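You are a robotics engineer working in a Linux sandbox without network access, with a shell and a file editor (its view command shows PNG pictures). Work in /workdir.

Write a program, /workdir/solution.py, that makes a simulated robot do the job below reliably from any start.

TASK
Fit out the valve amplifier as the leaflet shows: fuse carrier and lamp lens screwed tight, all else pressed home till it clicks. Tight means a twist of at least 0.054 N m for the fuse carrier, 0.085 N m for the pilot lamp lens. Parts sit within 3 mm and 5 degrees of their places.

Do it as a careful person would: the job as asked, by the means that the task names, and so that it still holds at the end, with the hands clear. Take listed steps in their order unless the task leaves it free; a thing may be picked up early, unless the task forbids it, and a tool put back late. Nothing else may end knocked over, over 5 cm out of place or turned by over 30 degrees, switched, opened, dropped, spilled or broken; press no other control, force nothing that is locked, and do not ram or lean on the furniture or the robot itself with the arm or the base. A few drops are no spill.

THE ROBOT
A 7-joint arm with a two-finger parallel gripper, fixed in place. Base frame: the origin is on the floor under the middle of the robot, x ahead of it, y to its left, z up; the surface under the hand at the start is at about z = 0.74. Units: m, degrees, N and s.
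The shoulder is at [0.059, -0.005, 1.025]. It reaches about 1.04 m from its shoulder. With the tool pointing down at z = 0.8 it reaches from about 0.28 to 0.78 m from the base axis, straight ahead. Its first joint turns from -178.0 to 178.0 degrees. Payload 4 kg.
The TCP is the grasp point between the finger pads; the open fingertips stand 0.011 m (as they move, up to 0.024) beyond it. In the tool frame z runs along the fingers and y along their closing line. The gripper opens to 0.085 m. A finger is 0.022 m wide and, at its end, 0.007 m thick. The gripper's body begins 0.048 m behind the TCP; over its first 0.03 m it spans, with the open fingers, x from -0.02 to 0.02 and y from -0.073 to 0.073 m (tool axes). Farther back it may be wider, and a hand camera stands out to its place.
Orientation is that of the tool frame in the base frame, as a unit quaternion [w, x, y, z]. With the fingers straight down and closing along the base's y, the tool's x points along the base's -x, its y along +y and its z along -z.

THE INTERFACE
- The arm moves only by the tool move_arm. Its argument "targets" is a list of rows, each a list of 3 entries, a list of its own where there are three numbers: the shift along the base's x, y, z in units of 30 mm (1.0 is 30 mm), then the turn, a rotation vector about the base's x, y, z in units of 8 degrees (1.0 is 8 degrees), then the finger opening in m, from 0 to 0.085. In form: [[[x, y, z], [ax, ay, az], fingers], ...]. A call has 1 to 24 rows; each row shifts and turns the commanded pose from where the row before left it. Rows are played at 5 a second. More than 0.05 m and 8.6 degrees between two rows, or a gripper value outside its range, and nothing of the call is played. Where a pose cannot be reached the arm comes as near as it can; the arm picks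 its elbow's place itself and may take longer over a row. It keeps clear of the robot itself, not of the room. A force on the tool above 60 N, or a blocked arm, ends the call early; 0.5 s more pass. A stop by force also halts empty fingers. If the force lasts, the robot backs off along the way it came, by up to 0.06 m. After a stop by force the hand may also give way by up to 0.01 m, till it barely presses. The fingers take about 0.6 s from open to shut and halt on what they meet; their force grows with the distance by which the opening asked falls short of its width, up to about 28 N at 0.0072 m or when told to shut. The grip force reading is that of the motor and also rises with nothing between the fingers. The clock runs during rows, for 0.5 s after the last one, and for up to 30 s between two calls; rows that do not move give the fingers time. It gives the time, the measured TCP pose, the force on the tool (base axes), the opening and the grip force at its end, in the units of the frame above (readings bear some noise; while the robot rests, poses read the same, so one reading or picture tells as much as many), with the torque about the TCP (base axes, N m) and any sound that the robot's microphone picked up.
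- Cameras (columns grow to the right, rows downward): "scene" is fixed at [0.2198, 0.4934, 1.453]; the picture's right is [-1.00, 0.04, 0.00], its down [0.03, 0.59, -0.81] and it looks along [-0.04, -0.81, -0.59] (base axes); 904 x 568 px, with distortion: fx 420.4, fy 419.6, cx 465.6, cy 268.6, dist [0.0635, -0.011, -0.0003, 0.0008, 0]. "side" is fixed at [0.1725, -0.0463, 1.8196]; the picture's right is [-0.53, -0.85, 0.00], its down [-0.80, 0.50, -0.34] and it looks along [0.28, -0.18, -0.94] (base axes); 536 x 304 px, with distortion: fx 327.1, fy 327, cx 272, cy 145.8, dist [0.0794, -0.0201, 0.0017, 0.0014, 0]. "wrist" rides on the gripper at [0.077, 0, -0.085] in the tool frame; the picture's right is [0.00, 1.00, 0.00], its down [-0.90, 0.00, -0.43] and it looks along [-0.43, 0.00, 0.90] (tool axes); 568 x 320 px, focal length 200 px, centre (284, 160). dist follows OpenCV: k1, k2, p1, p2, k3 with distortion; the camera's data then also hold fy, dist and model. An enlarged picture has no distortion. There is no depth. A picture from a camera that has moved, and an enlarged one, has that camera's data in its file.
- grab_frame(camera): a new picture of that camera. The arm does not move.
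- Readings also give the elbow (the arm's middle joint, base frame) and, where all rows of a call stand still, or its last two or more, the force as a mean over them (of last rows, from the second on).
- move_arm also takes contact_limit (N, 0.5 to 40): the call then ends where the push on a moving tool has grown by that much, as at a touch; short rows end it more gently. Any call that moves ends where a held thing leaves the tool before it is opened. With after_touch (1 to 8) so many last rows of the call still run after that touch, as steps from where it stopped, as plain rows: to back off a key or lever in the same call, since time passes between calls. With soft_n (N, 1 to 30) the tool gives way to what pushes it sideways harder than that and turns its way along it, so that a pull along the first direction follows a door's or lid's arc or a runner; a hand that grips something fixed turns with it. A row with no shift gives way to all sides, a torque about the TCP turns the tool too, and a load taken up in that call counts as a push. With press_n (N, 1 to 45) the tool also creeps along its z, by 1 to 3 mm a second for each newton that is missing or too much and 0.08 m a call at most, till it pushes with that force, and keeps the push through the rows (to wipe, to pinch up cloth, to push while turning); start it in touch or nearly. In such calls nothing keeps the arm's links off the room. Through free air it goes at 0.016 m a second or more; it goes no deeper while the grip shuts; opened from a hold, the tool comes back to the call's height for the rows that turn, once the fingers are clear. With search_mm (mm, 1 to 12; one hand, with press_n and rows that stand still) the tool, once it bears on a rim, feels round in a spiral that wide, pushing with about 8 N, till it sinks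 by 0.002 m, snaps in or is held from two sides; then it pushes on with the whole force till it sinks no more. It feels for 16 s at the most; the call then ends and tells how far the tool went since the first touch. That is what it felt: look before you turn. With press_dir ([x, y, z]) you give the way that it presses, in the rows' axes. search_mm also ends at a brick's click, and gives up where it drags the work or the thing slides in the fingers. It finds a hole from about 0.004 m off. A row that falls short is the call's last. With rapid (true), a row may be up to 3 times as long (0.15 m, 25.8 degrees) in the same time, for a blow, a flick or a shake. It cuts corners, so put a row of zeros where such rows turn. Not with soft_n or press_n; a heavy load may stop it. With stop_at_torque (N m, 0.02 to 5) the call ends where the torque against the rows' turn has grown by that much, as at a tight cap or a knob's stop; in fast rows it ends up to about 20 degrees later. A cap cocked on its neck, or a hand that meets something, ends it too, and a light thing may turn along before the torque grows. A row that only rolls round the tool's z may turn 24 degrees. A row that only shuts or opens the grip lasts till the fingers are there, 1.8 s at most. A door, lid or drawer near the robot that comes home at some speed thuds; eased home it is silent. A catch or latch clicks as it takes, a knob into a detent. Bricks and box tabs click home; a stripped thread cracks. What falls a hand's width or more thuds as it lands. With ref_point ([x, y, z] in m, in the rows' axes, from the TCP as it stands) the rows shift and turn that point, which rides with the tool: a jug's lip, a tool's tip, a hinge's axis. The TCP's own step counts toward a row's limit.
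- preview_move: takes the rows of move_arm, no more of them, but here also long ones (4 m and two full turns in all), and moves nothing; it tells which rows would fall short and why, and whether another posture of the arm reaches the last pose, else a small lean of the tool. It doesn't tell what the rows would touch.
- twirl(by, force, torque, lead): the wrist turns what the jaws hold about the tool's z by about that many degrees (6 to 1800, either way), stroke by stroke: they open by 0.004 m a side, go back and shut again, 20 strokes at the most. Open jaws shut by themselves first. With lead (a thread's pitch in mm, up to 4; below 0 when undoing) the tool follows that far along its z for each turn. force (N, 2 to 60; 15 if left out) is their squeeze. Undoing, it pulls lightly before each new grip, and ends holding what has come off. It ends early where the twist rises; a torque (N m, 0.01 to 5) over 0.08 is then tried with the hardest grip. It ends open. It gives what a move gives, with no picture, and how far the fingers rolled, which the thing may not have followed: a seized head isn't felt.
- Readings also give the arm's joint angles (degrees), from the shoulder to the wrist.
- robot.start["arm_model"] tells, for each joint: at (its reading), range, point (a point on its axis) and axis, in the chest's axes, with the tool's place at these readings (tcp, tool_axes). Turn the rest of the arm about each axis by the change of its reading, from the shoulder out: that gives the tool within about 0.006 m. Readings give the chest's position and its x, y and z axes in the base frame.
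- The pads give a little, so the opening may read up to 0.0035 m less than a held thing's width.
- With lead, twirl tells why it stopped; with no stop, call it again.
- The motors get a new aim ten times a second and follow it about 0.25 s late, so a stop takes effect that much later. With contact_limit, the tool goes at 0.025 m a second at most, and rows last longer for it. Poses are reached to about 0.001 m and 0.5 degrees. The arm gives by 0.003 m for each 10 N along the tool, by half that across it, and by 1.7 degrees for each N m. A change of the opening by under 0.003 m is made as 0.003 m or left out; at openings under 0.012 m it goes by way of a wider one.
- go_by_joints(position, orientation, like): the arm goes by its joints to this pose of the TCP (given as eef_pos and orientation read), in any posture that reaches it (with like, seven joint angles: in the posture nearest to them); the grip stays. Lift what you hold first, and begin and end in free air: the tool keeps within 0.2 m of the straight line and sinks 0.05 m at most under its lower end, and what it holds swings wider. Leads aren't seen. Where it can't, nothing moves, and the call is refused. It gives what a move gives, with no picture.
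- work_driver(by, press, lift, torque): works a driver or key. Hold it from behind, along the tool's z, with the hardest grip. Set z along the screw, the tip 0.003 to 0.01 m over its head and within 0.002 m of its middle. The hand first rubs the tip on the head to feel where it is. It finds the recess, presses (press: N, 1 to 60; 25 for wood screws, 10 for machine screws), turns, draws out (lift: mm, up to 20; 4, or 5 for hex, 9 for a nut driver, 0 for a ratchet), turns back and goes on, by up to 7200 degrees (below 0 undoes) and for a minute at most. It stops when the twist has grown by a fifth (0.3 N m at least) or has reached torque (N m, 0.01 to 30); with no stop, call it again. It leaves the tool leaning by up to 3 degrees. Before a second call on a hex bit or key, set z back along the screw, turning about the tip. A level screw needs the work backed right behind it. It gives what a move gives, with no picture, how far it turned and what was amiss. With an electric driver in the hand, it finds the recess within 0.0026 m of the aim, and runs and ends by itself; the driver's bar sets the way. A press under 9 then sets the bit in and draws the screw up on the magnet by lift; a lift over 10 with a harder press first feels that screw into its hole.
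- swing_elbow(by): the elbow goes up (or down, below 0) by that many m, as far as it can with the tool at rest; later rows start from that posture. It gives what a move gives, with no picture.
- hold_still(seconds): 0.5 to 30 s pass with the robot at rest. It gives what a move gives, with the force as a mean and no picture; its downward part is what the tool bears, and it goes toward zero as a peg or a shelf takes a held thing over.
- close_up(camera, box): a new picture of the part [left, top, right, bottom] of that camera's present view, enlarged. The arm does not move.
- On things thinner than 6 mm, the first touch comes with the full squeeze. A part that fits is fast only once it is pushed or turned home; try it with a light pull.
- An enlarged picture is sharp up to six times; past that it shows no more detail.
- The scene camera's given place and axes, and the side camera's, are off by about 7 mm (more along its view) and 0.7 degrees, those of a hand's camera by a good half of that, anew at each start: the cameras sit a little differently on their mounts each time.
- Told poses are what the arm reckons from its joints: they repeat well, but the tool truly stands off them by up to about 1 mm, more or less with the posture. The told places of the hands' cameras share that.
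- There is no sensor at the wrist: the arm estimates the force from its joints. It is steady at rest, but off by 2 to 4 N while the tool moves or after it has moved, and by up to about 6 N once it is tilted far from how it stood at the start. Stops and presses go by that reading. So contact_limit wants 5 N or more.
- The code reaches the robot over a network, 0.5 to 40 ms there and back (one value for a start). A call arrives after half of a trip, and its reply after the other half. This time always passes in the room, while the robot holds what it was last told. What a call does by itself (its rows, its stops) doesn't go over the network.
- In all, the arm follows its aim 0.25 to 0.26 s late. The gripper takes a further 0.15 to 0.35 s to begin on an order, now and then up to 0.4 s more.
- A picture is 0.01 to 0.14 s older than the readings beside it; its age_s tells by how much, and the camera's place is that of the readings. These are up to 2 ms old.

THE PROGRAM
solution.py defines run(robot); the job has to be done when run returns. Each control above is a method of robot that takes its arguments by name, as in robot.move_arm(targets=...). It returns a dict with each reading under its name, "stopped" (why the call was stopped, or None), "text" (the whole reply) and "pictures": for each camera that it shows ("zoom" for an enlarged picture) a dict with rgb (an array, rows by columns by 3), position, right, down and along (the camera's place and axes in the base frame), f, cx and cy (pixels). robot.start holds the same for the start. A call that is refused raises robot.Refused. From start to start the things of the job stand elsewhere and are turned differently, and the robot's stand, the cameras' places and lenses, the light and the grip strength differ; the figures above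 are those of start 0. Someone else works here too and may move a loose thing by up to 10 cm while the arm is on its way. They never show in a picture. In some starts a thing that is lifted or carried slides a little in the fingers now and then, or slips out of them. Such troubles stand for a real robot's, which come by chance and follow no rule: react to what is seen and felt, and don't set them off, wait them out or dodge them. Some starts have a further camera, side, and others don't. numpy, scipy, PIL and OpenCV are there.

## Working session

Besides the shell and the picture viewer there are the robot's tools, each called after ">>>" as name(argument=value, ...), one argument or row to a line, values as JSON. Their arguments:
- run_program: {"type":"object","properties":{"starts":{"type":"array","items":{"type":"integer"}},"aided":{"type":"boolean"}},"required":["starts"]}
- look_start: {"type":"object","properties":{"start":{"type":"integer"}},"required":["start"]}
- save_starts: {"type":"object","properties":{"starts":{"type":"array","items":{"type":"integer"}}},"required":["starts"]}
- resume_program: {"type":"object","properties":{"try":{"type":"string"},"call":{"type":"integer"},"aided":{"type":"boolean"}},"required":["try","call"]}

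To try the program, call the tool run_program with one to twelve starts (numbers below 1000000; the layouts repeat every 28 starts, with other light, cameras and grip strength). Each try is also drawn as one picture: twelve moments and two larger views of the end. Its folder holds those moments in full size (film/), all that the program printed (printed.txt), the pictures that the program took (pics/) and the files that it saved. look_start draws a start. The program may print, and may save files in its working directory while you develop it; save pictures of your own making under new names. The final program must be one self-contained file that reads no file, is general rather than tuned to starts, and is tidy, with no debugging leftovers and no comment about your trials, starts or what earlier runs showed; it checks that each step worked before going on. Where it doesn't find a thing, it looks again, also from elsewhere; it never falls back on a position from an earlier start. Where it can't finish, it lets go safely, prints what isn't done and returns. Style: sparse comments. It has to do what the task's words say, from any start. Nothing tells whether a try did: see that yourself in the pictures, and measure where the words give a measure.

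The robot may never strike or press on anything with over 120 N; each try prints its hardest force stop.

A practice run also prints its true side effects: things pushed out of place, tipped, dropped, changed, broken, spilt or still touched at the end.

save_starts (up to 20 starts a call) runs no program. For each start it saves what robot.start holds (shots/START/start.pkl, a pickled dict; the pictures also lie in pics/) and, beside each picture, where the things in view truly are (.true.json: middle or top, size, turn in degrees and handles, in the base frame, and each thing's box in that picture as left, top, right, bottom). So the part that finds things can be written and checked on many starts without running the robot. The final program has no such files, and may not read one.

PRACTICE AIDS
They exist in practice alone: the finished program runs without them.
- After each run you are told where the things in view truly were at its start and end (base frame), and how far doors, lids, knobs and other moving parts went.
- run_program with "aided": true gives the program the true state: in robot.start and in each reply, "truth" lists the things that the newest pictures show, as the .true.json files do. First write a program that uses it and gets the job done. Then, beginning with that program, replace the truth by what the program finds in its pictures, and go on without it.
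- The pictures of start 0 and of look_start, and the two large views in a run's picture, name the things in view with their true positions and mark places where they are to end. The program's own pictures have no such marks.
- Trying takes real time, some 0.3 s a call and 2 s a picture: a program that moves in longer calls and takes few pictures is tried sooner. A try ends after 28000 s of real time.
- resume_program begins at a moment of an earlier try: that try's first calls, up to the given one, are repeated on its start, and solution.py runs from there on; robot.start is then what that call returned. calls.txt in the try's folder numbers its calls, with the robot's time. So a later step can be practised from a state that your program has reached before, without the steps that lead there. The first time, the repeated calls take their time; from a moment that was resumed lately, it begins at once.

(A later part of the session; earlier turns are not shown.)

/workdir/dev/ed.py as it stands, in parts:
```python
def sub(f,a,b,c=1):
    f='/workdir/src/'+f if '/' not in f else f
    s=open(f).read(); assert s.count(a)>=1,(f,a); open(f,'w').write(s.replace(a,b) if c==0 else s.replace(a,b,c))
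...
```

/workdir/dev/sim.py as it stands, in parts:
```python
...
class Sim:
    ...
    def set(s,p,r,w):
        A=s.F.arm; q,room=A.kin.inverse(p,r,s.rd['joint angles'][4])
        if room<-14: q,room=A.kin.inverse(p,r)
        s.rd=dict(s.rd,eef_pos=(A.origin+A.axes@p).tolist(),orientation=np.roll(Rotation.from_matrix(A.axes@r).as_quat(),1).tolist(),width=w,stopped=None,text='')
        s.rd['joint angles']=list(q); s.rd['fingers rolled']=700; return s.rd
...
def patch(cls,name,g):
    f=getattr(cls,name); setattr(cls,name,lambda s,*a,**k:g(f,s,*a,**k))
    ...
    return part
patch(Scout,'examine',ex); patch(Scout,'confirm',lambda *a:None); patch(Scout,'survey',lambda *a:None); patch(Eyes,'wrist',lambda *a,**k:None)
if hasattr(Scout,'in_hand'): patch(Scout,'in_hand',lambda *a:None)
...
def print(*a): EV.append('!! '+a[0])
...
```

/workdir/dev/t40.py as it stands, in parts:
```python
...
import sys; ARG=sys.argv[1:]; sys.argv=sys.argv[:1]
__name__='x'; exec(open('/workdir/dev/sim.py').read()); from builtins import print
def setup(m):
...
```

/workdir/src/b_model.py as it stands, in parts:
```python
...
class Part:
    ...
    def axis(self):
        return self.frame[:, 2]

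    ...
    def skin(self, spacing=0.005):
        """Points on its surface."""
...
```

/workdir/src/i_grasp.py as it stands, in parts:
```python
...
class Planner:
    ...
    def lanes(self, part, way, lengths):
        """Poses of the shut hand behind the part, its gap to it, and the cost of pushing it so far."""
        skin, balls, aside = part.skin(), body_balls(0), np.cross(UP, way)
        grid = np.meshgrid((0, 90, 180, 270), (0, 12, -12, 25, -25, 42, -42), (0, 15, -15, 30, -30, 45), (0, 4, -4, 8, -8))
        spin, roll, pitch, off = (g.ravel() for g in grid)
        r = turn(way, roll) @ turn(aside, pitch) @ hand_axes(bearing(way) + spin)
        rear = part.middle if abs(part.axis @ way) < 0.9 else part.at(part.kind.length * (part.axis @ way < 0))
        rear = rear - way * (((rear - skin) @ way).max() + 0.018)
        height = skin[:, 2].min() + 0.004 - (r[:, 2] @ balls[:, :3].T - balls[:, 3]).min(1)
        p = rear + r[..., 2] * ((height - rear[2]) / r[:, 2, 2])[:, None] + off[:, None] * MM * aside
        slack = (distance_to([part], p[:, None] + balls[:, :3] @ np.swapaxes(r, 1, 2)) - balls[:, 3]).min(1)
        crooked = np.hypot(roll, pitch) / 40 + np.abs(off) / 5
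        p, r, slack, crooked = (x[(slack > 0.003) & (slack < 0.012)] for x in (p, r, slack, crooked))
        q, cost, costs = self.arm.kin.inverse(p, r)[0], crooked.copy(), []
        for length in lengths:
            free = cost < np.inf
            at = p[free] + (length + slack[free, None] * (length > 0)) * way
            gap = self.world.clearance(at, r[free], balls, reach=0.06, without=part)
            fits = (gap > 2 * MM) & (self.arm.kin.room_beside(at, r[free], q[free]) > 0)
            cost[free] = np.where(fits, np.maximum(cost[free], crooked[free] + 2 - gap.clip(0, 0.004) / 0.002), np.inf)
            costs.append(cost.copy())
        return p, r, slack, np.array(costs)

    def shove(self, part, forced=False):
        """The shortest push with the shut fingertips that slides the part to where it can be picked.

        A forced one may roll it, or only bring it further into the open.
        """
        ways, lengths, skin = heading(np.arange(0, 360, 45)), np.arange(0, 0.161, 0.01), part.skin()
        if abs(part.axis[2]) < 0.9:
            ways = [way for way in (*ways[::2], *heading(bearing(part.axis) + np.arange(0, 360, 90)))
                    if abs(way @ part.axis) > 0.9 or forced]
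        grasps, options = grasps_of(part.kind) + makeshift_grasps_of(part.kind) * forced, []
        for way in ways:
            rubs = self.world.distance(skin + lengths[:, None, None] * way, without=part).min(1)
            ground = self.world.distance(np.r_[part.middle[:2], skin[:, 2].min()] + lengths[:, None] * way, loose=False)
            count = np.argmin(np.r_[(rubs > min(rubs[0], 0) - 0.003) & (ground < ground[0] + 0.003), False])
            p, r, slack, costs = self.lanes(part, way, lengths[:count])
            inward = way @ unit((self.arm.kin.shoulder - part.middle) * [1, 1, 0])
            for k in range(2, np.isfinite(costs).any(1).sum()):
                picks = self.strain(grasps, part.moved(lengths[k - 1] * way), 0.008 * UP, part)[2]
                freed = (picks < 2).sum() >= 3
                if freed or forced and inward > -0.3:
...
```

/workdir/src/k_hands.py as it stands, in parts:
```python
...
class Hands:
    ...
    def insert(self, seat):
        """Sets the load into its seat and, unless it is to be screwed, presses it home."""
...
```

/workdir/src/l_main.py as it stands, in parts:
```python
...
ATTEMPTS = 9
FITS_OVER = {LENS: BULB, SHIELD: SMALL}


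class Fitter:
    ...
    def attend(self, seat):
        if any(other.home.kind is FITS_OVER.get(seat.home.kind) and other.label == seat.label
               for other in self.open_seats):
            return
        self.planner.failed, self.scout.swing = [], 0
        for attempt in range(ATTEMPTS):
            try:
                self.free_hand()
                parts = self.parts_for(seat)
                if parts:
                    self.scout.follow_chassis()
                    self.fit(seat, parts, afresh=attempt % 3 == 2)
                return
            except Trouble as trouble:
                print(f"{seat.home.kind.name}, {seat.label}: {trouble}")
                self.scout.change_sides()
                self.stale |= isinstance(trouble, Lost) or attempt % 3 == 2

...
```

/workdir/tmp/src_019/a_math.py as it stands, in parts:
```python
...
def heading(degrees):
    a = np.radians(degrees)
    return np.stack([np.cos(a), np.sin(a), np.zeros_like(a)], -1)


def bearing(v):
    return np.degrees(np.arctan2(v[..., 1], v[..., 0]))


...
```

```bash
cd /workdir && cp dev/hooks_base.py dev/hooks.py && echo '{"cached":0,"limit":4500,"same":4}' > dev/cfg.json && cat src/d_eyes.py src/e_calib.py src/f_colour.py
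```

```text
# ---------------------------------------------------------------- cameras


class View:
    """A picture with its camera's place and axes in the bench frame."""

    def __init__(self, picture, arm, mount=None):
        self.picture, self.rgb = picture, picture["rgb"]
        self.focal = np.array([picture["f"], picture.get("fy", picture["f"])])
        self.centre = np.array([picture["cx"], picture["cy"]]) - 0.5
        self.dist = picture.get("dist")
        self.place(arm.origin, arm.axes, np.zeros(6) if mount is None else mount)

    def place(self, origin, bench_axes, mount):
        u, _, v = np.linalg.svd(np.array([self.picture[k] for k in ("right", "down", "along")]).T)
        told = u @ v
        self.at = (self.picture["position"] + told @ mount[:3] - origin) @ bench_axes
        self.axes = bench_axes.T @ told @ Rotation.from_rotvec(mount[3:]).as_matrix()
        return self

    def soft(self):
        return cv2.GaussianBlur(np.sqrt(self.rgb.astype(np.float32) + 2), (0, 0), 0.9)

    def project(self, points):
        local = (points - self.at) @ self.axes
        xy = local[..., :2] / np.maximum(local[..., 2:], 1e-3)
        if self.dist is not None:
            k1, k2, p1, p2, k3 = self.dist
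            x, y = xy[..., 0], xy[..., 1]
            rr = np.minimum(x * x + y * y, 3.0)
            gain = 1 + rr * (k1 + rr * (k2 + rr * k3))
            xy = np.stack([x * gain + 2 * p1 * x * y + p2 * (rr + 2 * x * x),
                           y * gain + p1 * (rr + 2 * y * y) + 2 * p2 * x * y], -1)
        return xy * self.focal + self.centre

    def rays(self, pixels):
        xy = (np.asarray(pixels, float) - self.centre) / self.focal
        if self.dist is not None:
            xy = cv2.undistortPoints(xy.reshape(-1, 1, 2), np.eye(3), np.asarray(self.dist)).reshape(xy.shape)
        return np.concatenate([xy, np.ones(xy.shape[:-1] + (1,))], -1) @ self.axes.T

    def on_level(self, pixels, z):
        rays = self.rays(pixels)
        return self.at + rays * (z - self.at[2]) / np.minimum(rays[..., 2:], -1e-3)

    def inside(self, pixels, border=0):
        h, w = self.rgb.shape[:2]
        u, v = pixels[..., 0], pixels[..., 1]
        return (u >= border) & (u <= w - 1 - border) & (v >= border) & (v <= h - 1 - border)

    def flatten(self, image, middle, half, step):
        """The picture as a map of the level plane through middle; rows run along y."""
        xs, ys = (np.arange(-round(h / step), round(h / step) + 1) * step for h in half)
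        grid = np.stack([*np.meshgrid(xs, ys), np.zeros((len(ys), len(xs)))], -1) + middle
        uv = self.project(grid).astype(np.float32)
        return cv2.remap(image, uv[..., 0], uv[..., 1], cv2.INTER_LINEAR), self.inside(uv)


class Eyes:
    """Takes pictures, and knows how the hand camera truly sits."""

    def __init__(self, mover):
        self.mover, self.arm = mover, mover.arm
        arm = self.arm
        self.mount = np.zeros(6)
        self.wide = arm.robot.start["pictures"]["wrist"]
        self.size = np.array(self.wide["rgb"].shape[1::-1])
        self.told = View(self.wide, arm, self.mount)
        self.told = (self.told.at - arm.p) @ arm.r, arm.r.T @ self.told.axes

    @property
    def in_tool(self):
        at, axes = self.told
        return at + axes @ self.mount[:3], axes @ Rotation.from_rotvec(self.mount[3:]).as_matrix()

    def pose_for(self, point, distance, azimuth, lean, above=0.0, aside=0.0):
        """A tool pose that shows the point so many degrees above and beside the picture's middle."""
        at, axes = self.in_tool
        r = hand_axes(azimuth, lean)
        sight = unit(np.stack([np.tan(np.radians(aside)), -np.tan(np.radians(above)), np.ones_like(above)], -1))
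        offset = at + np.asarray(distance)[..., None] * sight @ axes.T
        return point - (r @ offset[..., None])[..., 0], r

    def go_and_see(self, point, toward, distance, span, part=None):
        """A picture of the point from as near to the direction toward as the arm can come."""
        arm, mover = self.arm, self.mover
        wide = span > 0.8 * distance
        grid = np.meshgrid([1, 1.25, 1.6], np.arange(-30, 211, 15), np.arange(-30, 71, 10),
                           [16] if wide else [8, 22], [0] if wide else [-25, 0, 25])
        far, azimuth, lean, above, aside = (g.ravel().astype(float) for g in grid)
        p, r = self.pose_for(point, far * distance, azimuth, lean, above, aside)
        q, room = arm.kin.inverse(p, r)
        sight = unit(p + r @ self.in_tool[0] - point)
        cost = (angle_between(sight, toward) + 25 * (far - 1) + 0.1 * np.abs(aside)
                + 0.06 * np.abs(q - arm.q).max(-1) + 0.04 * np.abs(q[:, 4:] * [1, 0, 1]).max(-1))
        order = np.argsort(cost + 1e3 * (room <= 0))[:min(400, (room > 0).sum())]
        if part is not None:
            path = point + sight[order, None] * np.arange(part.kind.radius + 0.004, 0.12, 0.006)[:, None]
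            cost[order] += 40 * (mover.world.distance(path, reach=0.01, without=part).min(1) < 0.005)
            order = order[np.argsort(cost[order])]
        for i in order[mover.gaps(p[order], r[order], q[order], mover.balls) > BERTH + 5 * MM][:8]:
            if mover.travel(p[i], r[i], rest=2):
                return self.wrist(point, span)
        raise Unreachable("no place to look from")

    def wrist(self, point=None, span=None):
        """A picture from the hand; with a point, enlarged so that it shows a ball of that span there."""
        arm = self.arm
        if point is None:
            picture = arm.ask("grab_frame", camera="wrist")["pictures"]["wrist"]
        else:
            at, axes = self.in_tool
            local = ((point - arm.p) @ arm.r - at) @ axes
            focal = self.wide["f"]
            stretch = np.linalg.norm(local) / local[2]
            zoom = np.clip(self.size[1] * local[2] / (focal * span * stretch), 1.01, 6)
            half = self.size / 2 / zoom
            middle = np.clip(local[:2] / local[2] * focal + self.size / 2, half, self.size - half)
            box = np.r_[middle - half, middle + half]
            picture = arm.ask("close_up", camera="wrist", box=box.tolist())["pictures"]["zoom"]
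        view = View(picture, arm, self.mount)
        view.hand = arm.p + arm.offset, arm.r, arm.width
        return view

    def fixed(self, camera):
        return View(self.arm.ask("grab_frame", camera=camera)["pictures"][camera], self.arm)


# ---------------------------------------------------------------- finding the chassis


CALIBRATION_VIEWS = ((-0.02, -0.07, 90, 30, 0.28), (-0.18, -0.03, 60, 40, 0.30), (0.12, -0.09, -10, -10, 0.23),
                     (0.10, -0.08, 120, -10, 0.24), (0.21, -0.10, 130, 45, 0.30), (0.03, -0.17, 170, 45, 0.28),
                     (-0.24, -0.14, 190, -10, 0.23))


def redness(rgb):
    rgb = rgb.astype(np.float32) + 4
    r, g, b = np.moveaxis(rgb, -1, 0)
    return (r > 1.3 * g) & (r - g > 15) & (np.abs(g - b) < 0.33 * (r - g))


def greenness(rgb):
    r, g, b = np.moveaxis(rgb.astype(np.float32) + 4, -1, 0)
    return (g > 1.12 * r) & (g > 1.02 * b)


def woodiness(rgb):
    r, g, b = np.moveaxis(rgb.astype(np.float32) + 4, -1, 0)
    return (r > 1.05 * g) & (r < 1.5 * g) & (g > 1.18 * b) & (r > 70)


def rough_bench(views, shoulder):
    """Middle and turn of the red chassis on its wooden board; the views are in the base frame."""
    step, middle = 0.005, np.array([shoulder[0] + 0.3, shoulder[1], 0])
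    red, wood = 0, 0
    for view in views:
        half = (0.7, 0.9)
        red = red + view.flatten(redness(view.rgb).astype(np.float32), middle + UP * DECK, half, step)[0]
        wood = wood + view.flatten(woodiness(view.rgb).astype(np.float32), middle + UP * BOARD, half, step)[0]
    grid = np.stack(np.meshgrid(*[np.arange(-90, 91) * step] * 2), -1)
    best = (0, None, None)
    for yaw in range(-90, 90, 2):
        x, y = np.abs(grid @ turn(UP, yaw)[:2, :2]).transpose(2, 0, 1)
        top = (x < DECK_HALF[0]) & (y < DECK_HALF[1])
        rim = (x < DECK_HALF[0] + 0.03) & (y < DECK_HALF[1] + 0.03) & ~top
        board = (x > 0.23) & (x < 0.41) & (y < 0.12)
        score = (cv2.filter2D(red, -1, (top - 0.5 * rim).astype(np.float32) / top.sum(), borderType=0)
                 + cv2.filter2D(wood, -1, 0.4 * board.astype(np.float32) / board.sum(), borderType=0))
        j, i = np.unravel_index(score.argmax(), score.shape)
        if score[j, i] > best[0]:
            best = score[j, i], middle + np.array([i - score.shape[1] // 2, j - score.shape[0] // 2, 0]) * step, yaw
    score, origin, yaw = best
    if score < 0.35:
        return None
    return origin, yaw if heading(yaw + 90) @ (origin - shoulder) > 0 else wrap(yaw + 180)


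def dial_pattern(step):
    x, y = np.meshgrid(*[np.arange(-round(0.02 / step), round(0.02 / step) + 1) * step] * 2)
    pattern = np.zeros(x.shape, np.float32)
    for a in np.radians(np.linspace(-45, 225, 11)):
        along, across = x * np.cos(a) + y * np.sin(a) - 0.0154, y * np.cos(a) - x * np.sin(a)
        pattern += np.exp(-(along / 0.0019) ** 4 - (across / 0.0007) ** 2)
    return pattern, (np.abs(np.hypot(x, y) - 0.0155) < 0.0035).astype(np.float32)


def fine_marks(view, middle, half, step):
    """Thin bright marks on the plane through middle."""
    flat, seen = view.flatten(view.rgb[..., 1].astype(np.float32), middle, half, step)
    size = int(0.003 / step) | 1
    flat = cv2.GaussianBlur(flat, (0, 0), 0.8)
    return np.minimum(cv2.morphologyEx(flat, cv2.MORPH_TOPHAT, np.ones((size, size), np.uint8)), 90) * seen


def peak(score):
    j, i = np.unravel_index(score.argmax(), score.shape)
    spot = np.array([i, j], float)
    if 0 < i < score.shape[1] - 1 and 0 < j < score.shape[0] - 1:
        for k, (a, b, c) in enumerate((score[j, i - 1:i + 2], score[j - 1:j + 2, i])):
            spot[k] += (a - c) / (2 * (a - 2 * b + c) - 1e-9)
    return spot - (np.array(score.shape[::-1]) - 1) / 2, score[j, i]


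def find_dials(view, reach):
    """Pairs of a dial's place and its pixel, for the dials that the view shows whole."""
    step, found = 0.0002, []
    pattern, ring = dial_pattern(step)
    for dial in DIALS:
        if not view.inside(view.project(dial + 0.018 * heading(np.arange(0, 360, 45)))).all():
            continue
        marks = fine_marks(view, dial, (0.02 + reach,) * 2, step)
        spot, score = peak(np.nan_to_num(cv2.matchTemplate(marks, pattern, cv2.TM_CCOEFF_NORMED, mask=ring),
                                         posinf=0, neginf=0))
        if score > 0.7:
            found.append((dial, view.project(dial + np.r_[spot * step, 0])))
    return found


def fit_mount(arm, eyes, sightings):
    """Fits the bench frame and the hand camera's mount to the dials seen; gives the misfit."""
    def misfit(x):
        errors = [x[4:7] / 0.005 * 0.1, x[7:] / 0.007 * 0.1, [x[2] / 0.001 * 0.1]]
        for view, dials in sightings:
            view.place(x[:3], turn(UP, np.degrees(x[3])), x[4:])
            errors += [(view.on_level(pixel, DECK) - dial)[:2] / MM for dial, pixel in dials]
        return np.concatenate(errors)

    fit = least_squares(misfit, np.r_[arm.origin, np.radians(arm.yaw), eyes.mount], x_scale=0.001,
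                        loss="soft_l1", f_scale=0.3)
    arm.set_bench(fit.x[:3], np.degrees(fit.x[3]))
    eyes.mount = fit.x[4:]
    return np.sqrt(np.mean(misfit(fit.x)[7:] ** 2)) * MM


def locate_bench(arm, eyes):
    """Finds the chassis, then calibrates the hand camera on its dials."""
    def look_from_above(origin, yaw):
        arm.set_bench(origin, yaw)
        pose = eyes.pose_for(np.array([0, -0.03, DECK]), 0.36, 90, 25, above=8)
        arm.by_joints(*pose)
        arm.call("hold_still", seconds=0.5)
        arm.set_bench(np.zeros(3), 0.0)
        return eyes.wrist()

    views = [View(picture, arm) for picture in arm.robot.start["pictures"].values()]
    for attempt in range(5):
        arm.set_bench(np.zeros(3), 0.0)
        guess = rough_bench(views, arm.kin.shoulder)
        if guess is None:
            side = (0, 45, -45, 0, 0)[attempt]
            guess = arm.kin.shoulder * [1, 1, 0] + 0.55 * heading(side), side - 90
        above = look_from_above(*guess)
        views += [above, eyes.fixed("scene")]
        guess = rough_bench([above], arm.kin.shoulder)
        if guess is None:
            continue
        arm.set_bench(*guess)
        if calibrate(arm, eyes):
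            return
    raise Trouble("the chassis was not found")


def calibrate(arm, eyes):
    sightings, error, eyes.mount = [], np.inf, np.zeros(6)
    for x, y, azimuth, lean, distance in CALIBRATION_VIEWS:
        pose = eyes.pose_for(np.array([x, y, DECK]), distance, azimuth, lean, above=12)
        if arm.kin.inverse(*pose)[1] < -4 or not eyes.mover.travel(*pose, rest=3):
            continue
        for middle in (DIALS[:3].mean(0), DIALS[2:].mean(0)):
            view = eyes.wrist(middle, 0.10 if azimuth == 90 else 0.13)
            sightings.append((view, find_dials(view, 0.02)))
        if sum(len(dials) for _, dials in sightings) < 3:
            return False
        error = fit_mount(arm, eyes, sightings)
    return sum(len(dials) for _, dials in sightings) >= 16 and error < 0.5 * MM


# ---------------------------------------------------------------- telling parts from what is behind them

MAT, WOOD, RED = 1, 2, 3
SURFACES = {"table": MAT, "board": WOOD, "rack": WOOD, "handle block": WOOD, "bulb block": WOOD, "chassis": RED}
PLAIN_LIGHT = {MAT: (4.15, 4.40, 4.165), WOOD: (5.09, 4.92, 4.56)}  # log of red, green and blue


def step_up(x, middle, width):
    return np.clip((x - middle) / width + 0.5, 0, 1)


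def backdrop(view, world):
    """Which fixed surface each pixel would show, how far off it is, and whether it is level."""
    h, w = view.rgb.shape[:2]
    rays = view.rays(np.stack(np.meshgrid(np.arange(0.5, w, 2), np.arange(0.5, h, 2)), -1)).astype(np.float32)
    depth = np.full(rays.shape[:2], 3, np.float32)
    surface, level = np.zeros((2, *depth.shape), np.uint8)
    for name, (middle, half, axes) in world.boxes.items():
        eye, slope = (view.at - middle) @ axes, 1 / (rays @ axes.astype(np.float32) + 1e-9)
        a, b = slope * (-half - eye).astype(np.float32), slope * (half - eye).astype(np.float32)
        entries, exits = cv2.split(np.minimum(a, b)), cv2.split(np.maximum(a, b))
        near, far = functools.reduce(np.maximum, entries), functools.reduce(np.minimum, exits)
        hit = (near < far) & (near > 0) & (near < depth)
        depth[hit], surface[hit], level[hit] = near[hit], SURFACES.get(name, 0), (near == entries[2])[hit]
    return [cv2.resize(image, (w, h), interpolation=cv2.INTER_NEAREST) for image in (surface, depth, level)]


def hand_mask(view):
    p, r, width = view.hand
    balls = body_balls(width)
    points = p + balls[:, :3] @ r.T
    depth = (points - view.at) @ view.axes[:, 2]
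    mask = np.zeros(view.rgb.shape[:2], np.uint8)
    for pixel, radius, z in zip(view.project(points), balls[:, 3], depth):
        if z > 0.035 and radius < 0.012:
            cv2.circle(mask, np.round(pixel).astype(int), int((radius + 0.002) * 1.15 * view.focal[0] / z), 1, -1)
    return mask > 0


def log_colour(view):
    return np.log(cv2.GaussianBlur(view.rgb.astype(np.float32), (0, 0), 0.9) + 3)


def colour_cast(views, world):
    offsets = []
    for view in views:
        surface, colour = backdrop(view, world)[0], log_colour(view)
        offsets += [np.median(colour[surface == kind], 0) - plain for kind, plain in PLAIN_LIGHT.items()
                    if (surface == kind).mean() > 0.08]
    return np.median(offsets, 0).astype(np.float32)


def local_mean(image, weight, radius):
    small = [cv2.resize(x, None, fx=0.125, fy=0.125, interpolation=cv2.INTER_AREA) for x in (image * weight, weight)]
    total, count = (cv2.GaussianBlur(x, (0, 0), radius / 8) for x in small)
    return cv2.resize(total / (count + 1e-3), image.shape[::-1])


def sort_pixels(view, world, cast):
    """Maps of how much each pixel looks like a loose thing and like each finish."""
    view.cast = cast
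    r, g, b = cv2.split(log_colour(view) - cast)
    warm, blue = r - g, b - g
    surface, view.depth, level = backdrop(view, world)
    scale = view.focal[0] / np.median(view.depth[surface > 0] if surface.any() else view.depth)
    slack = np.ones((2 * int(0.003 * scale) + 1,) * 2, np.uint8)
    looks = {MAT: step_up(-warm, 0.13, 0.09) * step_up(-blue, 0.10, 0.10) * step_up(g, 2.9, 0.6),
             WOOD: step_up(-blue - 0.1 * np.maximum(4.6 - g, 0), 0.26, 0.1) * step_up(warm, 0.08, 0.08)
             * step_up(-warm, -0.38, 0.1) * step_up(blue, -0.97, 0.2) * step_up(g, 3.2, 0.5),
             RED: step_up(warm, 0.28, 0.15) * step_up(blue + np.maximum(3.9 - g, 0), -0.45, 0.15)}
    too_dark = np.zeros_like(g)
    for kind, darkest_shadow in ((RED, 0.8), (MAT, 0.62), (WOOD, 0.62)):
        top = cv2.erode(((surface == kind) & level).astype(np.uint8), slack).astype(np.float32)
        too_dark += top * step_up(local_mean(g, top * looks[kind], 0.015 * scale) - g, darkest_shadow, 0.3)
    sheen = top * step_up(g, 4.8, 0.2)
    for channel, tolerance in ((blue, 0.07), (g, 0.10)):
        sheen = sheen * step_up(-np.abs(channel - local_mean(channel, top, 0.015 * scale)), -tolerance, 0.04)
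    bare = np.max([looks[kind] * cv2.dilate((surface == kind).astype(np.uint8), slack) for kind in looks], 0)
    loose = 1 - np.maximum(bare * (1 - too_dark), cv2.erode(sheen, np.ones((3, 3))))
    grey = step_up(-np.hypot(warm - 0.02, blue + 0.08), -0.32, 0.15)
    dark = np.max([step_up(-g, -4.5, 0.5) * grey, step_up(-np.maximum(r, b), -3.5, 0.4), too_dark * bare], 0)
    pale = step_up(g, 4.45, 0.6) * grey
    orange = np.maximum(step_up(warm, 0.3, 0.12) * step_up(-blue, 0.4, 0.2), step_up(-blue, 0.9, 0.3)) * (1 - dark)
    _, patches, stats, _ = cv2.connectedComponentsWithStats((orange * loose > 0.3).astype(np.uint8))
    orange[(stats[:, cv2.CC_STAT_AREA] > (0.05 * scale) ** 2)[patches]] = 0
    view.hidden = hand_mask(view)
    known = (cv2.erode((surface > 0).astype(np.uint8), slack) > 0) & ~view.hidden
    view.room = (view.depth + np.float32(0.003)) * known
    view.maps = np.dstack([loose, dark * loose, pale * loose, orange * loose]).astype(np.float32)
    return view
```

```bash
cd /workdir && cat src/h_survey.py; sed -n '1,70p;88,244p' src/g_fit.py; cat dev/build.py
```

```text
# ---------------------------------------------------------------- finding the parts

SURVEY = ((0.36, 0.03, ((180, 35), (-90, 5), (-70, 45))),  # x, y and the (azimuth, tilt) to look from
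          (0.33, -0.19, ((0, 35), (90, 25), (180, 40), (-90, 35))),
          (0.0, -0.21, ((0, 30), (-90, 30), (180, 30))),
          (-0.33, -0.19, ((0, 40), (90, 25), (-90, 35), (180, 35))),
          (-0.40, 0.05, ((-100, 45), (-60, 5), (0, 40))),
          (-0.19, 0.04, ((0, 0), (-90, 30))),
          (0.08, 0.03, ((0, 0),)))
CELL = 0.003
LEAST_SCORE = 0.18
FIELD_LOW, FIELD_CELLS = np.array([-0.64, -0.41, TABLE + 0.002]), (440, 235, 50)
DIRECTIONS = np.vstack([slant(np.arange(count) * 360 / count, np.full(count, tilt)) for tilt, count in
                        ((0, 1), (22, 8), (45, 12), (68, 18), (90, 30), (112, 18), (135, 10), (180, 1))])


def carve(views, world, known):
    """Cells that look loose from all sides, and their mean maps."""
    nx, ny, nz = FIELD_CELLS
    votes, counts = np.zeros((2, nz, ny, nx), np.uint16)
    for view in views:
        h, w = view.room.shape
        fall = view.rays(np.stack(np.meshgrid(np.arange(w), np.arange(h)), -1))[..., 2]
        lowest = np.where((view.room > 0) & (fall < 0), (view.at[2] + fall * view.room - FIELD_LOW[2]) / CELL, 255)
        image = np.dstack([view.maps[..., 0] * 255, lowest.clip(0, 255)]).astype(np.uint8)
        lens = np.array([[view.focal[0], 0, view.centre[0]], [0, view.focal[1], view.centre[1]], [0, 0, 1]])
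        for k in range(nz):
            plane = lens @ view.axes.T @ np.c_[CELL * EX, CELL * EY, FIELD_LOW + k * CELL * UP - view.at]
            loose, floor = cv2.split(cv2.warpPerspective(image, plane, (nx, ny), borderValue=(0, 255),
                                                         flags=cv2.INTER_NEAREST | cv2.WARP_INVERSE_MAP))
            seen = (floor <= k) & (plane[2, 0] * np.arange(nx) + plane[2, 1] * np.arange(ny)[:, None] > -plane[2, 2])
            votes[k] += loose * seen
            counts[k] += seen
    cells = np.argwhere((counts >= 2) & (votes > 165 * counts))[:, ::-1]
    points = FIELD_LOW + CELL * cells
    cells = cells[(world.distance(points, reach=0.005, loose=False) > MM) & (distance_to(known, points) > 0.003)]
    points = FIELD_LOW + CELL * cells
    maps, count = np.zeros((len(cells), 4)), np.full((len(cells), 1), 0.3)
    for view in views:
        pixels, depth = view.project(points), (points - view.at) @ view.axes[:, 2]
        seen = np.flatnonzero(view.inside(pixels) & (depth > 0))
        column, row = np.round(pixels[seen]).astype(int).T
        shown = view.room[row, column] > depth[seen]
        maps[seen[shown]] += view.maps[row, column][shown]
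        count[seen[shown]] += 1
    return cells, maps / count


def spread_out(middle, axis, scores, apart, count):
    """The best poses that differ in place or direction."""
    order, chosen = np.argsort(-scores), []
    while len(order) and len(chosen) < count:
        i = order[0]
        chosen.append(i)
        order = order[(np.linalg.norm(middle[order] - middle[i], axis=1) > apart) | (axis[order] @ axis[i] < 0.85)]
    return middle[chosen], axis[chosen]


def rough_poses(kind, cells, maps, world):
    """Poses whose axis runs through cells of the right colours: any way round, and standing."""
    volume = np.zeros(FIELD_CELLS, np.int32)
    volume[tuple(cells.T)] = np.arange(1, len(cells) + 1)
    heights = np.linspace(max(kind.peg * 0.6, 0.003), kind.length - 0.003, 7)
    finish = np.array([FINISHES[kind.finishes[i - 1]] for i in np.searchsorted(kind.heights, heights)])
    value = np.vstack([np.zeros(4), maps]) @ finish[:, 1:5].T + finish[:, 0]
    anchor = 6 if kind is SHIELD else 5
    seeds = cells[(value[1:, anchor] > 0.1) & (cells.sum(1) % 2 == 0)]
    seeds = seeds[::len(seeds) // 12000 + 1]
    if not len(seeds):
        return
    scores = 0
    for k, height in enumerate(heights):
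        at = seeds[:, None] + np.round(DIRECTIONS * (height - heights[anchor]) / CELL).astype(int)
        scores = scores + value[volume.ravel()[np.ravel_multi_index(at.T, FIELD_CELLS, mode="clip").T], k]
    for best in (np.argpartition(-scores, 3, 1)[:, :3], np.zeros((len(seeds), 1), int)):
        axis = DIRECTIONS[best].reshape(-1, 3)
        middle = np.repeat(FIELD_LOW + CELL * seeds, best.shape[1], 0) + axis * (kind.length / 2 - heights[anchor])
        merit = np.take_along_axis(scores, best, 1).ravel()
        order = np.argsort(-merit)
        order = order[np.unique(np.c_[middle // 0.005, axis // 0.5][order], axis=0, return_index=True)[1]]
        order = order[np.argsort(-merit[order])[:5000]]
        middle, axis, merit = middle[order], axis[order], merit[order]
        hover, _, sink = rest_gaps(kind, middle, axis, world, spacing=kind.length / 2)
        if best.shape[1] == 1:
            merit[hover + sink > 0.003] -= 100
        middle, axis = spread_out(middle, axis, merit - 0.4 * (hover + 2 * sink) / MM, 0.006, 220 * best.shape[1])
        yield np.vstack([middle, middle]), np.vstack([axis, -axis])


def candidates(kind, cells, maps, views, world, count):
    """Likely poses of a kind of part."""
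    score = resting_score(kind, views, world)
    pools = [spread_out(middle, axis, score(middle, axis), 0.012, 8 + 5 * count)
             for middle, axis in rough_poses(kind, cells, maps, world)]
    if pools:
        pools = [spread_out(*climb(score, *map(np.vstack, zip(*pools)), 0.003, 12, 5, tries=14), 0.012, 6 + 4 * count)]
    pools += [(hole[None] + UP * (kind.length / 2 + rise), UP[None])
              for hole, play in holes_for(kind) for rise in np.arange(0, play + MM, 0.006)]
    if not pools:
        return []
    return [Part.about(kind, *pose) for pose in zip(*climb(score, *map(np.vstack, zip(*pools)), 0.002, 8, 8))]


def handle_scores(handles, views):
    """Legs that stand mirror what they stand on, so they count only for a handle that lies."""
    pieces = zip(*[handle.pieces() for handle in handles])
    bar, left, _, right, _ = (region_score(same[0].kind, *map(np.array, zip(*[(p.middle, p.axis) for p in same])), views)
                              for same in pieces)
    return np.where([handle.axis[2] > 0.9 for handle in handles], bar, 0.4 * bar + 0.3 * (left + right))


def climb_handle(handle, views):
    """The pose near this one that agrees best with the colours seen; a standing handle is left as it is."""
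    chance = np.random.default_rng(0)
    for scale in np.geomspace(1, 0.15, 20) if handle.axis[2] < 0.9 else [0]:
        moves = scale * chance.normal(size=(20, 2, 3)) * (chance.random((20, 2, 3)) < 0.4)
        options = [handle] + [handle.moved(0.007 * shift, 0.15 * spin) for shift, spin in moves]
        scores = handle_scores(options, views)
        handle = replace(options[scores.argmax()], score=scores.max())
    return handle


def handle_candidates(cells, maps, views, world):
    """Handles in their holes, and handles with their bar on a steel rod that lies somewhere."""
    handles = [part for part in HOLDERS + [seat.home for seat in SEATS] if part.kind is HANDLE]
    lying = []
    for bar in candidates(BAR, cells, maps, views, world, 2):
        for up, along in itertools.product(heading(np.arange(0, 360, 10)) @ bar.frame.T, (-0.012, 0, 0.012)):
            foot = bar.middle + along * bar.axis - BAR_HEIGHT * up
            if bar.score > LEAST_SCORE and abs(up[2]) < 0.7:
                lying.append(Part(HANDLE, foot, np.c_[np.cross(bar.axis, up), bar.axis, up]))
    if lying:
        gaps = world.distance(np.array([handle.skin(0.02) for handle in lying]), reach=0.01, loose=False).min(1)
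        scores = handle_scores(lying, views) - 20 * np.abs(gaps)
        handles += [lying[i] for i in np.argsort(-scores)[:8] if scores[i] > 0.5 * LEAST_SCORE]
    return [climb_handle(handle, views) for handle in handles]


def overlap(a, b):
    """How deep two parts lie in each other."""
    balls = []
    for part in (a, b):
        rows = []
        for piece in part.pieces():
            length = piece.kind.length
            h = np.linspace(0.12, 0.88, 9) * length
            rows.append(np.c_[piece.at(h), np.minimum(piece.kind.radius_at(h), np.minimum(h, length - h))])
        balls.append(np.vstack(rows))
    a, b = balls[0][:, None], balls[1]
    return (a[..., 3] + b[:, 3] - np.linalg.norm(a[..., :3] - b[:, :3], axis=-1)).max()


def best_set(options, wanted):
    """The choice of parts, clear of each other, that explains the most."""
    options = [part for part in options if part.score > LEAST_SCORE and part.kind in wanted]
    if not options:
        return []
    kinds = set(wanted)
    rules = [[part.kind is kind for part in options] for kind in kinds]
    for a, b in itertools.combinations(options, 2):
        if np.linalg.norm(a.middle - b.middle) < 0.1 and overlap(a, b) > 0.005:
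            rules.append([part in (a, b) for part in options])
    limits = [wanted.count(kind) for kind in kinds] + [1] * (len(rules) - len(kinds))
    sizes = [sum(piece.kind.length * piece.kind.radius for piece in part.pieces()) ** 0.5 / MM for part in options]
    gains = [(part.score - 0.8 * LEAST_SCORE) * size for part, size in zip(options, sizes)]
    choice = milp(-np.array(gains), integrality=1, bounds=(0, 1), constraints=(np.array(rules, float), 0, limits),
                  options={"time_limit": 60})
    return [part for part, taken in zip(options, choice.x) if taken > 0.5]


def cloth_heaps(cells):
    """Cylinders that fill the rags lying on the table."""
    ground = np.zeros(FIELD_CELLS[:2], bool)
    ground[tuple(cells[cells[:, 2] == 1, :2].T)] = True
    inward = ndimage.distance_transform_edt(ndimage.binary_closing(np.pad(ground, 3, "edge"), iterations=3))[3:-3, 3:-3]
    spots = np.argwhere(inward[::8, ::8] >= 5) * 8
    return [(FIELD_LOW + CELL * np.r_[spot, 0], UP, min(0.01 + 1.2 * CELL * inward[tuple(spot)], 0.07), 0.016)
            for spot in spots]


def find_parts(views, world, wanted, known):
    """The wanted parts that the views show, and the heaps of cloth."""
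    cells, maps = carve(views, world, known)
    cloth = maps[:, 0] - maps[:, 1:].sum(1) > 0.6
    free = np.flatnonzero(~cloth)
    options = handle_candidates(cells[free], maps[free], views, world) if HANDLE in wanted else []
    found = best_set([part for part in options if part.axis[2] > 0.9], wanted)
    for kinds in ((RECTIFIER, POWER, SHIELD), (SMALL, LENS), (FUSE, BULB, CREAM_KNOB, BLACK_KNOB)):
        sure = [part for part in found if part.score > 0.35 and (part.kind.radius > 0.012 or part.axis[2] > 0.9)]
        left = free[distance_to(sure, FIELD_LOW + CELL * cells[free]) > 0.003]
        options += [part for kind in kinds if kind in wanted
                    for part in candidates(kind, cells[left], maps[left], views, world, wanted.count(kind))]
        options = [part for part in options if all(overlap(part, other) < 0.005 for other in known
                                                   if (part.kind, other.kind) not in ((LENS, BULB), (SHIELD, SMALL)))]
        found = best_set(options, wanted)
    return found, cloth_heaps(cells[cloth])


# ---------------------------------------------------------------- fitting a part's shape to pictures


@functools.lru_cache(maxsize=None)
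def samples(kind, count=260):
    """Points spread over a part and over a halo round it, with normals, in the part's frame."""
    edges = np.r_[0, np.cumsum(kind.sides)]
    fine = np.linspace(0, edges[-1], 2000, endpoint=False)
    area = np.cumsum(np.interp(fine, edges, kind.radii))
    s = np.interp((np.arange(count) + 0.5) / count * area[-1], area, fine)
    side = np.searchsorted(edges, s) - 1
    finishes = np.array(kind.finishes)[side]
    radius = np.interp(s, edges, kind.radii) * np.where(finishes == "glass", 0.5, 1)
    around = heading(np.arange(count) * 137.508)
    points = radius[:, None] * around + np.interp(s, edges, kind.heights)[:, None] * UP
    normals = kind.normals[side, :1] * around + kind.normals[side, 1:] * UP

    corners = np.c_[kind.radii, kind.heights]
    slopes = np.radians(np.r_[np.linspace(-85, -15, 30), np.zeros(60), np.linspace(15, 85, 30)])
    outward = np.c_[np.cos(slopes), np.sin(slopes)]
    base = corners[(outward @ corners.T).argmax(1)]
    base[30:90, 1] = np.linspace(0, kind.length, 60)
    base[30:90, 0] = np.max([kind.radius_at(base[30:90, 1] + d * MM) for d in (-2, 0, 2)], 0)
    base += 2.5 * MM * outward
    halo = base[:, :1] * around[:120] + base[:, 1:] * UP
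    halo_normals = outward[:, :1] * around[:120] + outward[:, 1:] * UP
    return (np.c_[np.vstack([points, halo]), np.ones(count + 120)].T.astype(np.float32),
            np.vstack([normals, halo_normals]).T.astype(np.float32),
            np.array([FINISHES[name] for name in finishes], np.float32), finishes == kind.mark)


def region_score(kind, middle, axis, views):
    """How well the colours in the views agree with the part at each of these poses, from -1 to 1."""
    points, normals, finish, marked = samples(kind)
    n = len(finish)
    frame, foot = frame_along(axis), middle - axis * kind.length / 2
    rising = frame[:, 2].astype(np.float32) @ normals[:, :n]
    total, weight, mark, mark_weight = np.zeros((4, len(middle)))
    for view in views:
        some = np.flatnonzero(view.inside(view.project(middle), -5))
        if not len(some):
            continue
        lens = np.array([[view.focal[0], 0, view.centre[0]], [0, view.focal[1], view.centre[1]], [0, 0, 1]])
        pose = np.concatenate([frame[some], (foot[some] - view.at)[..., None]], -1)
        u, v, z = np.moveaxis((lens @ view.axes.T @ pose).astype(np.float32) @ points, 1, 0)
        u, v = u / z, v / z
        seen = cv2.remap(view.room, u, v, cv2.INTER_NEAREST) > z
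        maps = cv2.remap(view.maps, u, v, cv2.INTER_LINEAR)
        sight = unit(view.at - middle[some]).astype(np.float32)
        facing = (sight[:, None] @ frame[some].astype(np.float32))[:, 0] @ normals
        area = np.maximum(facing[:, :n], 0)
        mirrors_ground = 2 * area * rising[some] < sight[:, 2:] - 0.25
        area *= 1 - finish[:, 5] * mirrors_ground
        rim = np.maximum(1 - np.abs(facing[:, n:]) / 0.35, 0) * seen[:, n:]
        area *= seen[:, :n] / (area.sum(1, keepdims=True) + 1e-6)
        value = area * (finish[:, 0] + np.einsum("hnc,nc->hn", maps[:, :n], finish[:, 1:5]))
        share = area.sum(1)
        total[some] += value.sum(1) - 0.8 * share * (rim * maps[:, n:, 0]).sum(1) / (rim.sum(1) + 0.5)
        weight[some] += np.sqrt(share)
        mark[some] += value @ marked
        mark_weight[some] += area @ marked
    return 0.7 * total / np.maximum(weight + 0.3, 2.0) + 0.3 * mark / (mark_weight + 0.4 * marked.mean())


def holes_for(kind):
    """Where the foot of such a part is when it stands in something, and how much higher it may be."""
    return ([(part.foot, 0) for part in HOLDERS if part.kind is kind]
            + [(seat.home.foot, seat.rim - seat.home.foot[2]) for seat in SEATS if seat.home.kind is kind])




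def climb(score, middle, axis, shift, tilt, rounds, tries=24):
    """Improves several poses at once by trying others near them."""
    chance = np.random.default_rng(0)
    rows = np.arange(len(middle))
    for k in range(rounds):
        scale = 0.2 ** (k / (rounds - 1)) * chance.choice([0, 0.5, 1, 1], (len(middle), tries, 2))
        scale[:, 0] = 0
        middles = middle[:, None] + shift * scale[..., :1] * chance.normal(size=(len(middle), tries, 3))
        axes = unit(axis[:, None] + np.radians(tilt) * scale[..., 1:] * chance.normal(size=middles.shape))
        scores = score(middles.reshape(-1, 3), axes.reshape(-1, 3)).reshape(-1, tries)
        best = scores.argmax(1)
        middle, axis, scores = middles[rows, best], axes[rows, best], scores[rows, best]
    return middle, axis, scores


def resting_score(kind, views, world):
    def score(middle, axis):
        hover, teeter, sink = (np.clip(gap / MM - 0.5, 0, None) for gap in rest_gaps(kind, middle, axis, world))
        misfit = 0.02 * np.minimum(hover, 8) + 0.012 * np.minimum(teeter, 5) + 0.04 * sink
        return region_score(kind, middle, axis, views) - misfit
    return score


def visible_edges(part, view, spacing):
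    """Points and tangents of the part's contour and rims as the view sees them."""
    kind, frame = part.kind, part.frame
    eye = (view.at - part.foot) @ frame
    points, tangents = [], []
    for i, (radial, axial) in enumerate(kind.normals):
        if radial > 0.3 and kind.finishes[i] != "pins":
            count = max(1, round(kind.sides[i] / spacing))
            t = (np.arange(count) + 0.5) / count
            r, h = (x[i] + t * (x[i + 1] - x[i]) for x in (kind.radii, kind.heights))
            cosine = (r - axial * (eye[2] - h) / radial) / max(np.hypot(*eye[:2]), 1e-6)
            r, h, cosine = (x[np.abs(cosine) < 1] for x in (r, h, cosine))
            for sign in (-1, 1):
                out = heading(bearing(eye) + sign * np.degrees(np.arccos(cosine)))
                points.append(r[:, None] * out + h[:, None] * UP)
                tangents.append(radial * UP - axial * out)
    rims = [(h * MM, r * MM, None) for h, r in kind.rings]
    rims += [(kind.heights[i], kind.radii[i], i) for i in range(1, len(kind.sides)) if kind.grips]
    for h, r, i in rims:
        count = round(2 * np.pi * r / spacing)
        out = heading(np.arange(count) * 360 / count)
        ring = r * out + h * UP
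        sight = unit(eye - ring)
        if i is None:
            shown = np.arange(count) % 2 == 0
        else:
            before, after = ((sight * (radial * out + axial * UP)).sum(1) for radial, axial in kind.normals[i - 1:i + 1])
            sharp = kind.normals[i - 1] @ kind.normals[i] < 0.75 or kind.finishes[i - 1] != kind.finishes[i]
            shown = (np.maximum(before, after) > 0) & (sharp | (np.minimum(before, after) < 0))
            shown &= not kind.finishes[i - 1] == kind.finishes[i] == "pins"
        points.append(ring[shown])
        tangents.append(np.cross(UP, out)[shown])
    points, tangents = (np.vstack([np.zeros((0, 3)), *x]) for x in (points, tangents))
    path = points[:, None] + unit(eye - points)[:, None] * np.arange(0.002, kind.length, 0.002)[:, None]
    side = np.clip(np.searchsorted(kind.heights, path[..., 2]) - 1, 0, len(kind.sides) - 1)
    solid = np.array([{"glass": 0.5, "pins": 0.4}.get(name, 1.0) for name in kind.finishes])[side]
    within = np.hypot(path[..., 0], path[..., 1]) < solid * kind.radius_at(path[..., 2]) - 0.4 * MM
    free = ~(within & (path[..., 2] > 0) & (path[..., 2] < kind.length - MM)).any(1)
    return part.foot + points[free] @ frame.T, tangents[free] @ frame.T


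def edge_profiles(part, view, moves, offsets, others):
    """For each edge point, the edge strength across it, and how far each move shifts it that way."""
    points, tangents = map(np.vstack, zip(*[visible_edges(piece, view, 0.0016) for piece in part.pieces()]))
    pixels = view.project(points)
    depth = (points - view.at) @ view.axes[:, 2]
    shown = view.inside(pixels, 4)
    column, row = np.round(pixels[shown]).astype(int).T
    shown[shown] = (view.depth[row, column] > depth[shown] - 0.004) & ~view.hidden[row, column]
    path = points[:, None] + unit(view.at - points)[:, None] * np.arange(0.004, 0.1, 0.005)[:, None]
    shown &= distance_to(others, path).min(1) > -MM
    if shown.sum() < 5:
        return np.zeros((0, len(offsets))), np.zeros((0, len(moves)))
    points, tangents, pixels = points[shown], tangents[shown], pixels[shown]
    scale = (view.focal[0] / depth[shown])[:, None]
    along = unit(view.project(points + 1e-4 * tangents) - pixels)
    across = along[:, ::-1] * [1, -1]
    strip = 0
    for step in np.linspace(-0.6, 0.6, 5) * MM:
        grid = (pixels + step * scale * along)[:, None] + offsets[:, None] * (scale * across)[:, None]
        strip = strip + cv2.remap(view.soft, *cv2.split(grid.astype(np.float32)), cv2.INTER_CUBIC,
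                                  borderMode=cv2.BORDER_REPLICATE) / 5
    slope = np.gradient(strip, axis=1) / ((offsets[1] - offsets[0]) * scale[..., None])
    strength = np.linalg.norm(slope, axis=-1) + np.linalg.norm(slope - slope.mean(-1, keepdims=True), axis=-1)
    strength /= ndimage.maximum_filter1d(strength, 15, axis=1) + 0.25
    shifts = [view.project(points + 1e-3 * (shift + np.cross(spin, points - part.middle))) - pixels
              for shift, spin in moves]
    return strength, np.stack([(d * across).sum(1) for d in shifts], 1) / scale * 1e3


def snap_to_edges(part, views, shifts=np.eye(3), spins=None, reach=2.0, others=()):
    """The part moved, along these shifts and about these axes, till its edges lie on those seen."""
    chance = np.random.default_rng(0)
    offsets = np.arange(-60, 61) * 0.1 * MM
    lever = max(part.kind.length * 0.4, part.kind.radius)
    others = [other for other in others if other is not part and np.linalg.norm(other.middle - part.middle) < 0.16]
    for spread in (reach / 2, 0.25):
        axes = part.frame.T[:3 if part.kind is HANDLE else 2] if spins is None else spins
        moves = [(shift * MM, np.zeros(3)) for shift in shifts] + [(np.zeros(3), a * MM / lever) for a in axes]
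        strength, effect = map(np.vstack, zip(*[edge_profiles(part, v, moves, offsets, others) for v in views]))
        if len(strength) < 12:
            return replace(part, score=0.0)
        best, rows = np.zeros(len(moves)), np.arange(len(strength))
        for size in np.geomspace(spread, 0.04, 12):
            smooth = ndimage.gaussian_filter1d(strength, max(size * 3, 0.5), axis=1)
            trials = best + size * chance.normal(size=(400, len(moves)))
            place = np.clip((trials @ effect.T - offsets[0]) / (offsets[1] - offsets[0]) + 0.5, 0, len(offsets) - 1)
            scores = smooth[rows, place.astype(int)].mean(1)
            best = trials[np.argsort(-scores)[:12]].mean(0)
        part = part.moved(*np.tensordot(best, np.array(moves), 1))
    return replace(part, score=scores.max() - strength.mean())


def colours_at(view, points):
    """The log colours that the view shows at a grid of points; None where the bench hides them."""
    u, v = cv2.split(view.project(points).astype(np.float32))
    shown = cv2.remap(view.room, u, v, cv2.INTER_NEAREST) > (points - view.at) @ view.axes[:, 2]
    return cv2.remap(log_colour(view), u, v, cv2.INTER_LINEAR) - view.cast if shown.mean() > 0.7 else None


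def closed_on_top(shield, views):
    """How plainly the closed end, a ring that mirrors the mat round a hole, is at the top and not at the foot."""
    total = 0
    rings = np.array([4, 7, 9, 10.5])[:, None, None] * MM * heading(np.arange(0, 360, 10)) @ shield.frame.T
    for sign, end in ((1, shield.at(shield.kind.length)), (-1, shield.foot)):
        view = max(views, key=lambda view: sign * unit(view.at - end) @ shield.axis)
        colours = colours_at(view, end + rings)
        if sign * unit(view.at - end) @ shield.axis > 0.2 and colours is not None:
            step, face = np.median(colours[1] - colours[0], 0), np.vstack(colours[1:])
            green = max(np.median(face[:, 1] - face[:, 0]) - 0.03, 0)
            closed = step.mean() + 3.5 * step.std() + 4 * green - 0.5 * face.mean(1).std() - 0.2
            total += sign * 0.7 * np.clip(closed, -0.3, 0.4)
    return total


def pins_at_foot(valve, views):
    """How plainly the fine stripes of the pins are at the foot and not at the top."""
    total, heights = 0, np.arange(1, 5.6, 0.5) * MM
    for sign, end in ((1, valve.at(heights)), (-1, valve.at(valve.kind.length - heights))):
        stripes = []
        for view in views:
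            across = np.arange(-5.5, 5.6, 0.25)[:, None] * MM * unit(np.cross(valve.axis, view.at - valve.middle))
            colours = colours_at(view, end[:, None] + across)
            if colours is not None:
                light = colours.mean((0, 2))
                stripes.append(np.median(np.abs(light[4:] + light[:-4] - 2 * light[2:-2])))
        if stripes:
            total += sign * 2 * np.clip(np.mean(stripes) - 0.09, -0.05, 0.1)
    return total


END_TESTS = {SHIELD: closed_on_top, SMALL: pins_at_foot}
import glob,sys
s=''.join(open(f).read().rstrip('\n')+'\n\n\n' for f in sorted(glob.glob('/workdir/src/*.py'))).rstrip('\n')+'\n'
open(sys.argv[1] if len(sys.argv)>1 else '/workdir/solution.py','w').write(s)
```

```bash
cd /workdir && python3 - <<'EOF'
import sys; sys.path.insert(0,'dev')
from ed import *
sub('i_grasp.py','''        ways, lengths, skin = heading(np.arange(0, 360, 45)), np.arange(0, 0.161, 0.01), part.skin()
        if abs(part.axis[2]) < 0.9:
            ways = [way for way in (*ways[::2], *heading(bearing(part.axis) + np.arange(0, 360, 90)))
                    if abs(way @ part.axis) > 0.9 or forced]
''','''        ways, lengths, skin = heading(np.arange(0, 360, 45)), np.arange(0, 0.161, 0.01), part.skin()
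        if abs(part.axis[2]) < 0.9:
            ways = [way for way in (*ways[::2], *heading(bearing(part.axis) + np.arange(0, 360, 90)))
                    if abs(way @ part.axis) > 0.9 or forced]
        elif part.kind.peg:  # it stands in a hole, or would topple
            return None
''')
sub('i_grasp.py','''        grid = np.meshgrid((0, 90, 180, 270), (0, 12, -12, 25, -25, 42, -42), (0, 15, -15, 30, -30, 45), (0, 4, -4, 8, -8))
''','''        grid = np.meshgrid(range(0, 360, 90), (0, 12, -12, 25, -25, 42, -42), range(-30, 46, 15), range(-8, 9, 4))
''')
sub('l_main.py','''FITS_OVER = {LENS: BULB, SHIELD: SMALL}
''','''FITS_OVER = {LENS: BULB, SHIELD: SMALL}
MISHAPS = Trouble, ValueError, IndexError  # the last two where pictures show too little to work from
''')
sub('l_main.py','''            except Trouble as trouble:
                print(f"{seat.home.kind.name}, {seat.label}: {trouble}")''','''            except MISHAPS as trouble:
                print(f"{seat.home.kind.name}, {seat.label}: {trouble}")''')
sub('l_main.py','''    except Trouble as trouble:
        print(trouble)''','''    except MISHAPS as trouble:
        print(trouble)''')
sub('/workdir/dev/sim.py',"patch(Scout,'examine',ex);","patch(Scout,'follow_chassis',lambda *a:None); patch(Scout,'examine',ex);")
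EOF
python3 dev/build.py tmp/b.py; awk 'length>120{print FILENAME": "FNR": "length}' tmp/b.py; python3 -m pyflakes tmp/b.py 2>&1 | head; python3 - <<'EOF'
import re,collections
s=open('/workdir/tmp/b.py').read()
names=re.findall(r'^\s*(?:def|class) (\w+)',s,re.M)+re.findall(r'\b([A-Z][A-Z_]{2,})\b',s)+re.findall(r'\.(\w+) = ',s)
c=collections.Counter(re.findall(r'\w+',s)); print([n for n in set(names) if c[n]<2])
EOF
timeout 500 python3 dev/sim.py '[(0,0,0),(2,2,3),(4,12,5)]' -q
```

```text
tmp/b.py: 530: 122
tmp/b.py: 1153: 121
tmp/b.py: 1367: 121
python3.13: No module named pyflakes
['greenness', 'MORPH_TOPHAT', 'CC_STAT_AREA', 'INTER_CUBIC', 'TCP', 'INTER_AREA', 'BORDER_REPLICATE', 'WARP_INVERSE_MAP']
== 0 0 0 open 0 cpu 19 motion 623
== 2 2 3 open 0 cpu 18 motion 615Traceback (most recent call last):
  File "/workdir/dev/sim.py", line 69, in <module>
    EV.clear(); t0=time.time(); F.work()
                                ~~~~~~^^
  File "/workdir/src/l_main.py", line 115, in work
    self.attend(seat)
    ~~~~~~~~~~~^^^^^^
  File "/workdir/src/l_main.py", line 105, in attend
    self.fit(seat, parts, afresh=attempt % 3 == 2)
    ~~~~~~~~^^^^^^^^^^^^^^^^^^^^^^^^^^^^^^^^^^^^^^
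  File "/workdir/src/l_main.py", line 68, in fit
    self.fetch(part, seat)
    ~~~~~~~~~~^^^^^^^^^^^^
  File "/workdir/src/l_main.py", line 51, in fetch
    part = self.move_out(part, way or planner.shove(part, forced=True))
  File "/workdir/src/l_main.py", line 34, in move_out
    return self.hands.shove(part, way)
           ~~~~~~~~~~~~~~~~^^^^^^^^^^^
  File "/workdir/src/k_hands.py", line 63, in shove
    arm.fingers(0)
    ~~~~~~~~~~~^^^
  File "/workdir/src/c_arm.py", line 160, in fingers
    self.play([STILL])
    ~~~~~~~~~^^^^^^^^^
  File "/workdir/src/c_arm.py", line 127, in play
    reply = self.call("move_arm", targets=rows, **options)
  File "/workdir/src/c_arm.py", line 111, in call
    self.reading = self.ask(name, **arguments)
                   ~~~~~~~~^^^^^^^^^^^^^^^^^^^
  File "/workdir/src/c_arm.py", line 104, in ask
    reply = getattr(self.robot, name)(**arguments)
  File "/workdir/dev/sim.py", line 19, in move_arm
    s.set(p,r,w or s.gw)
                   ^^^^
AttributeError: 'Sim' object has no attribute 'gw'
```

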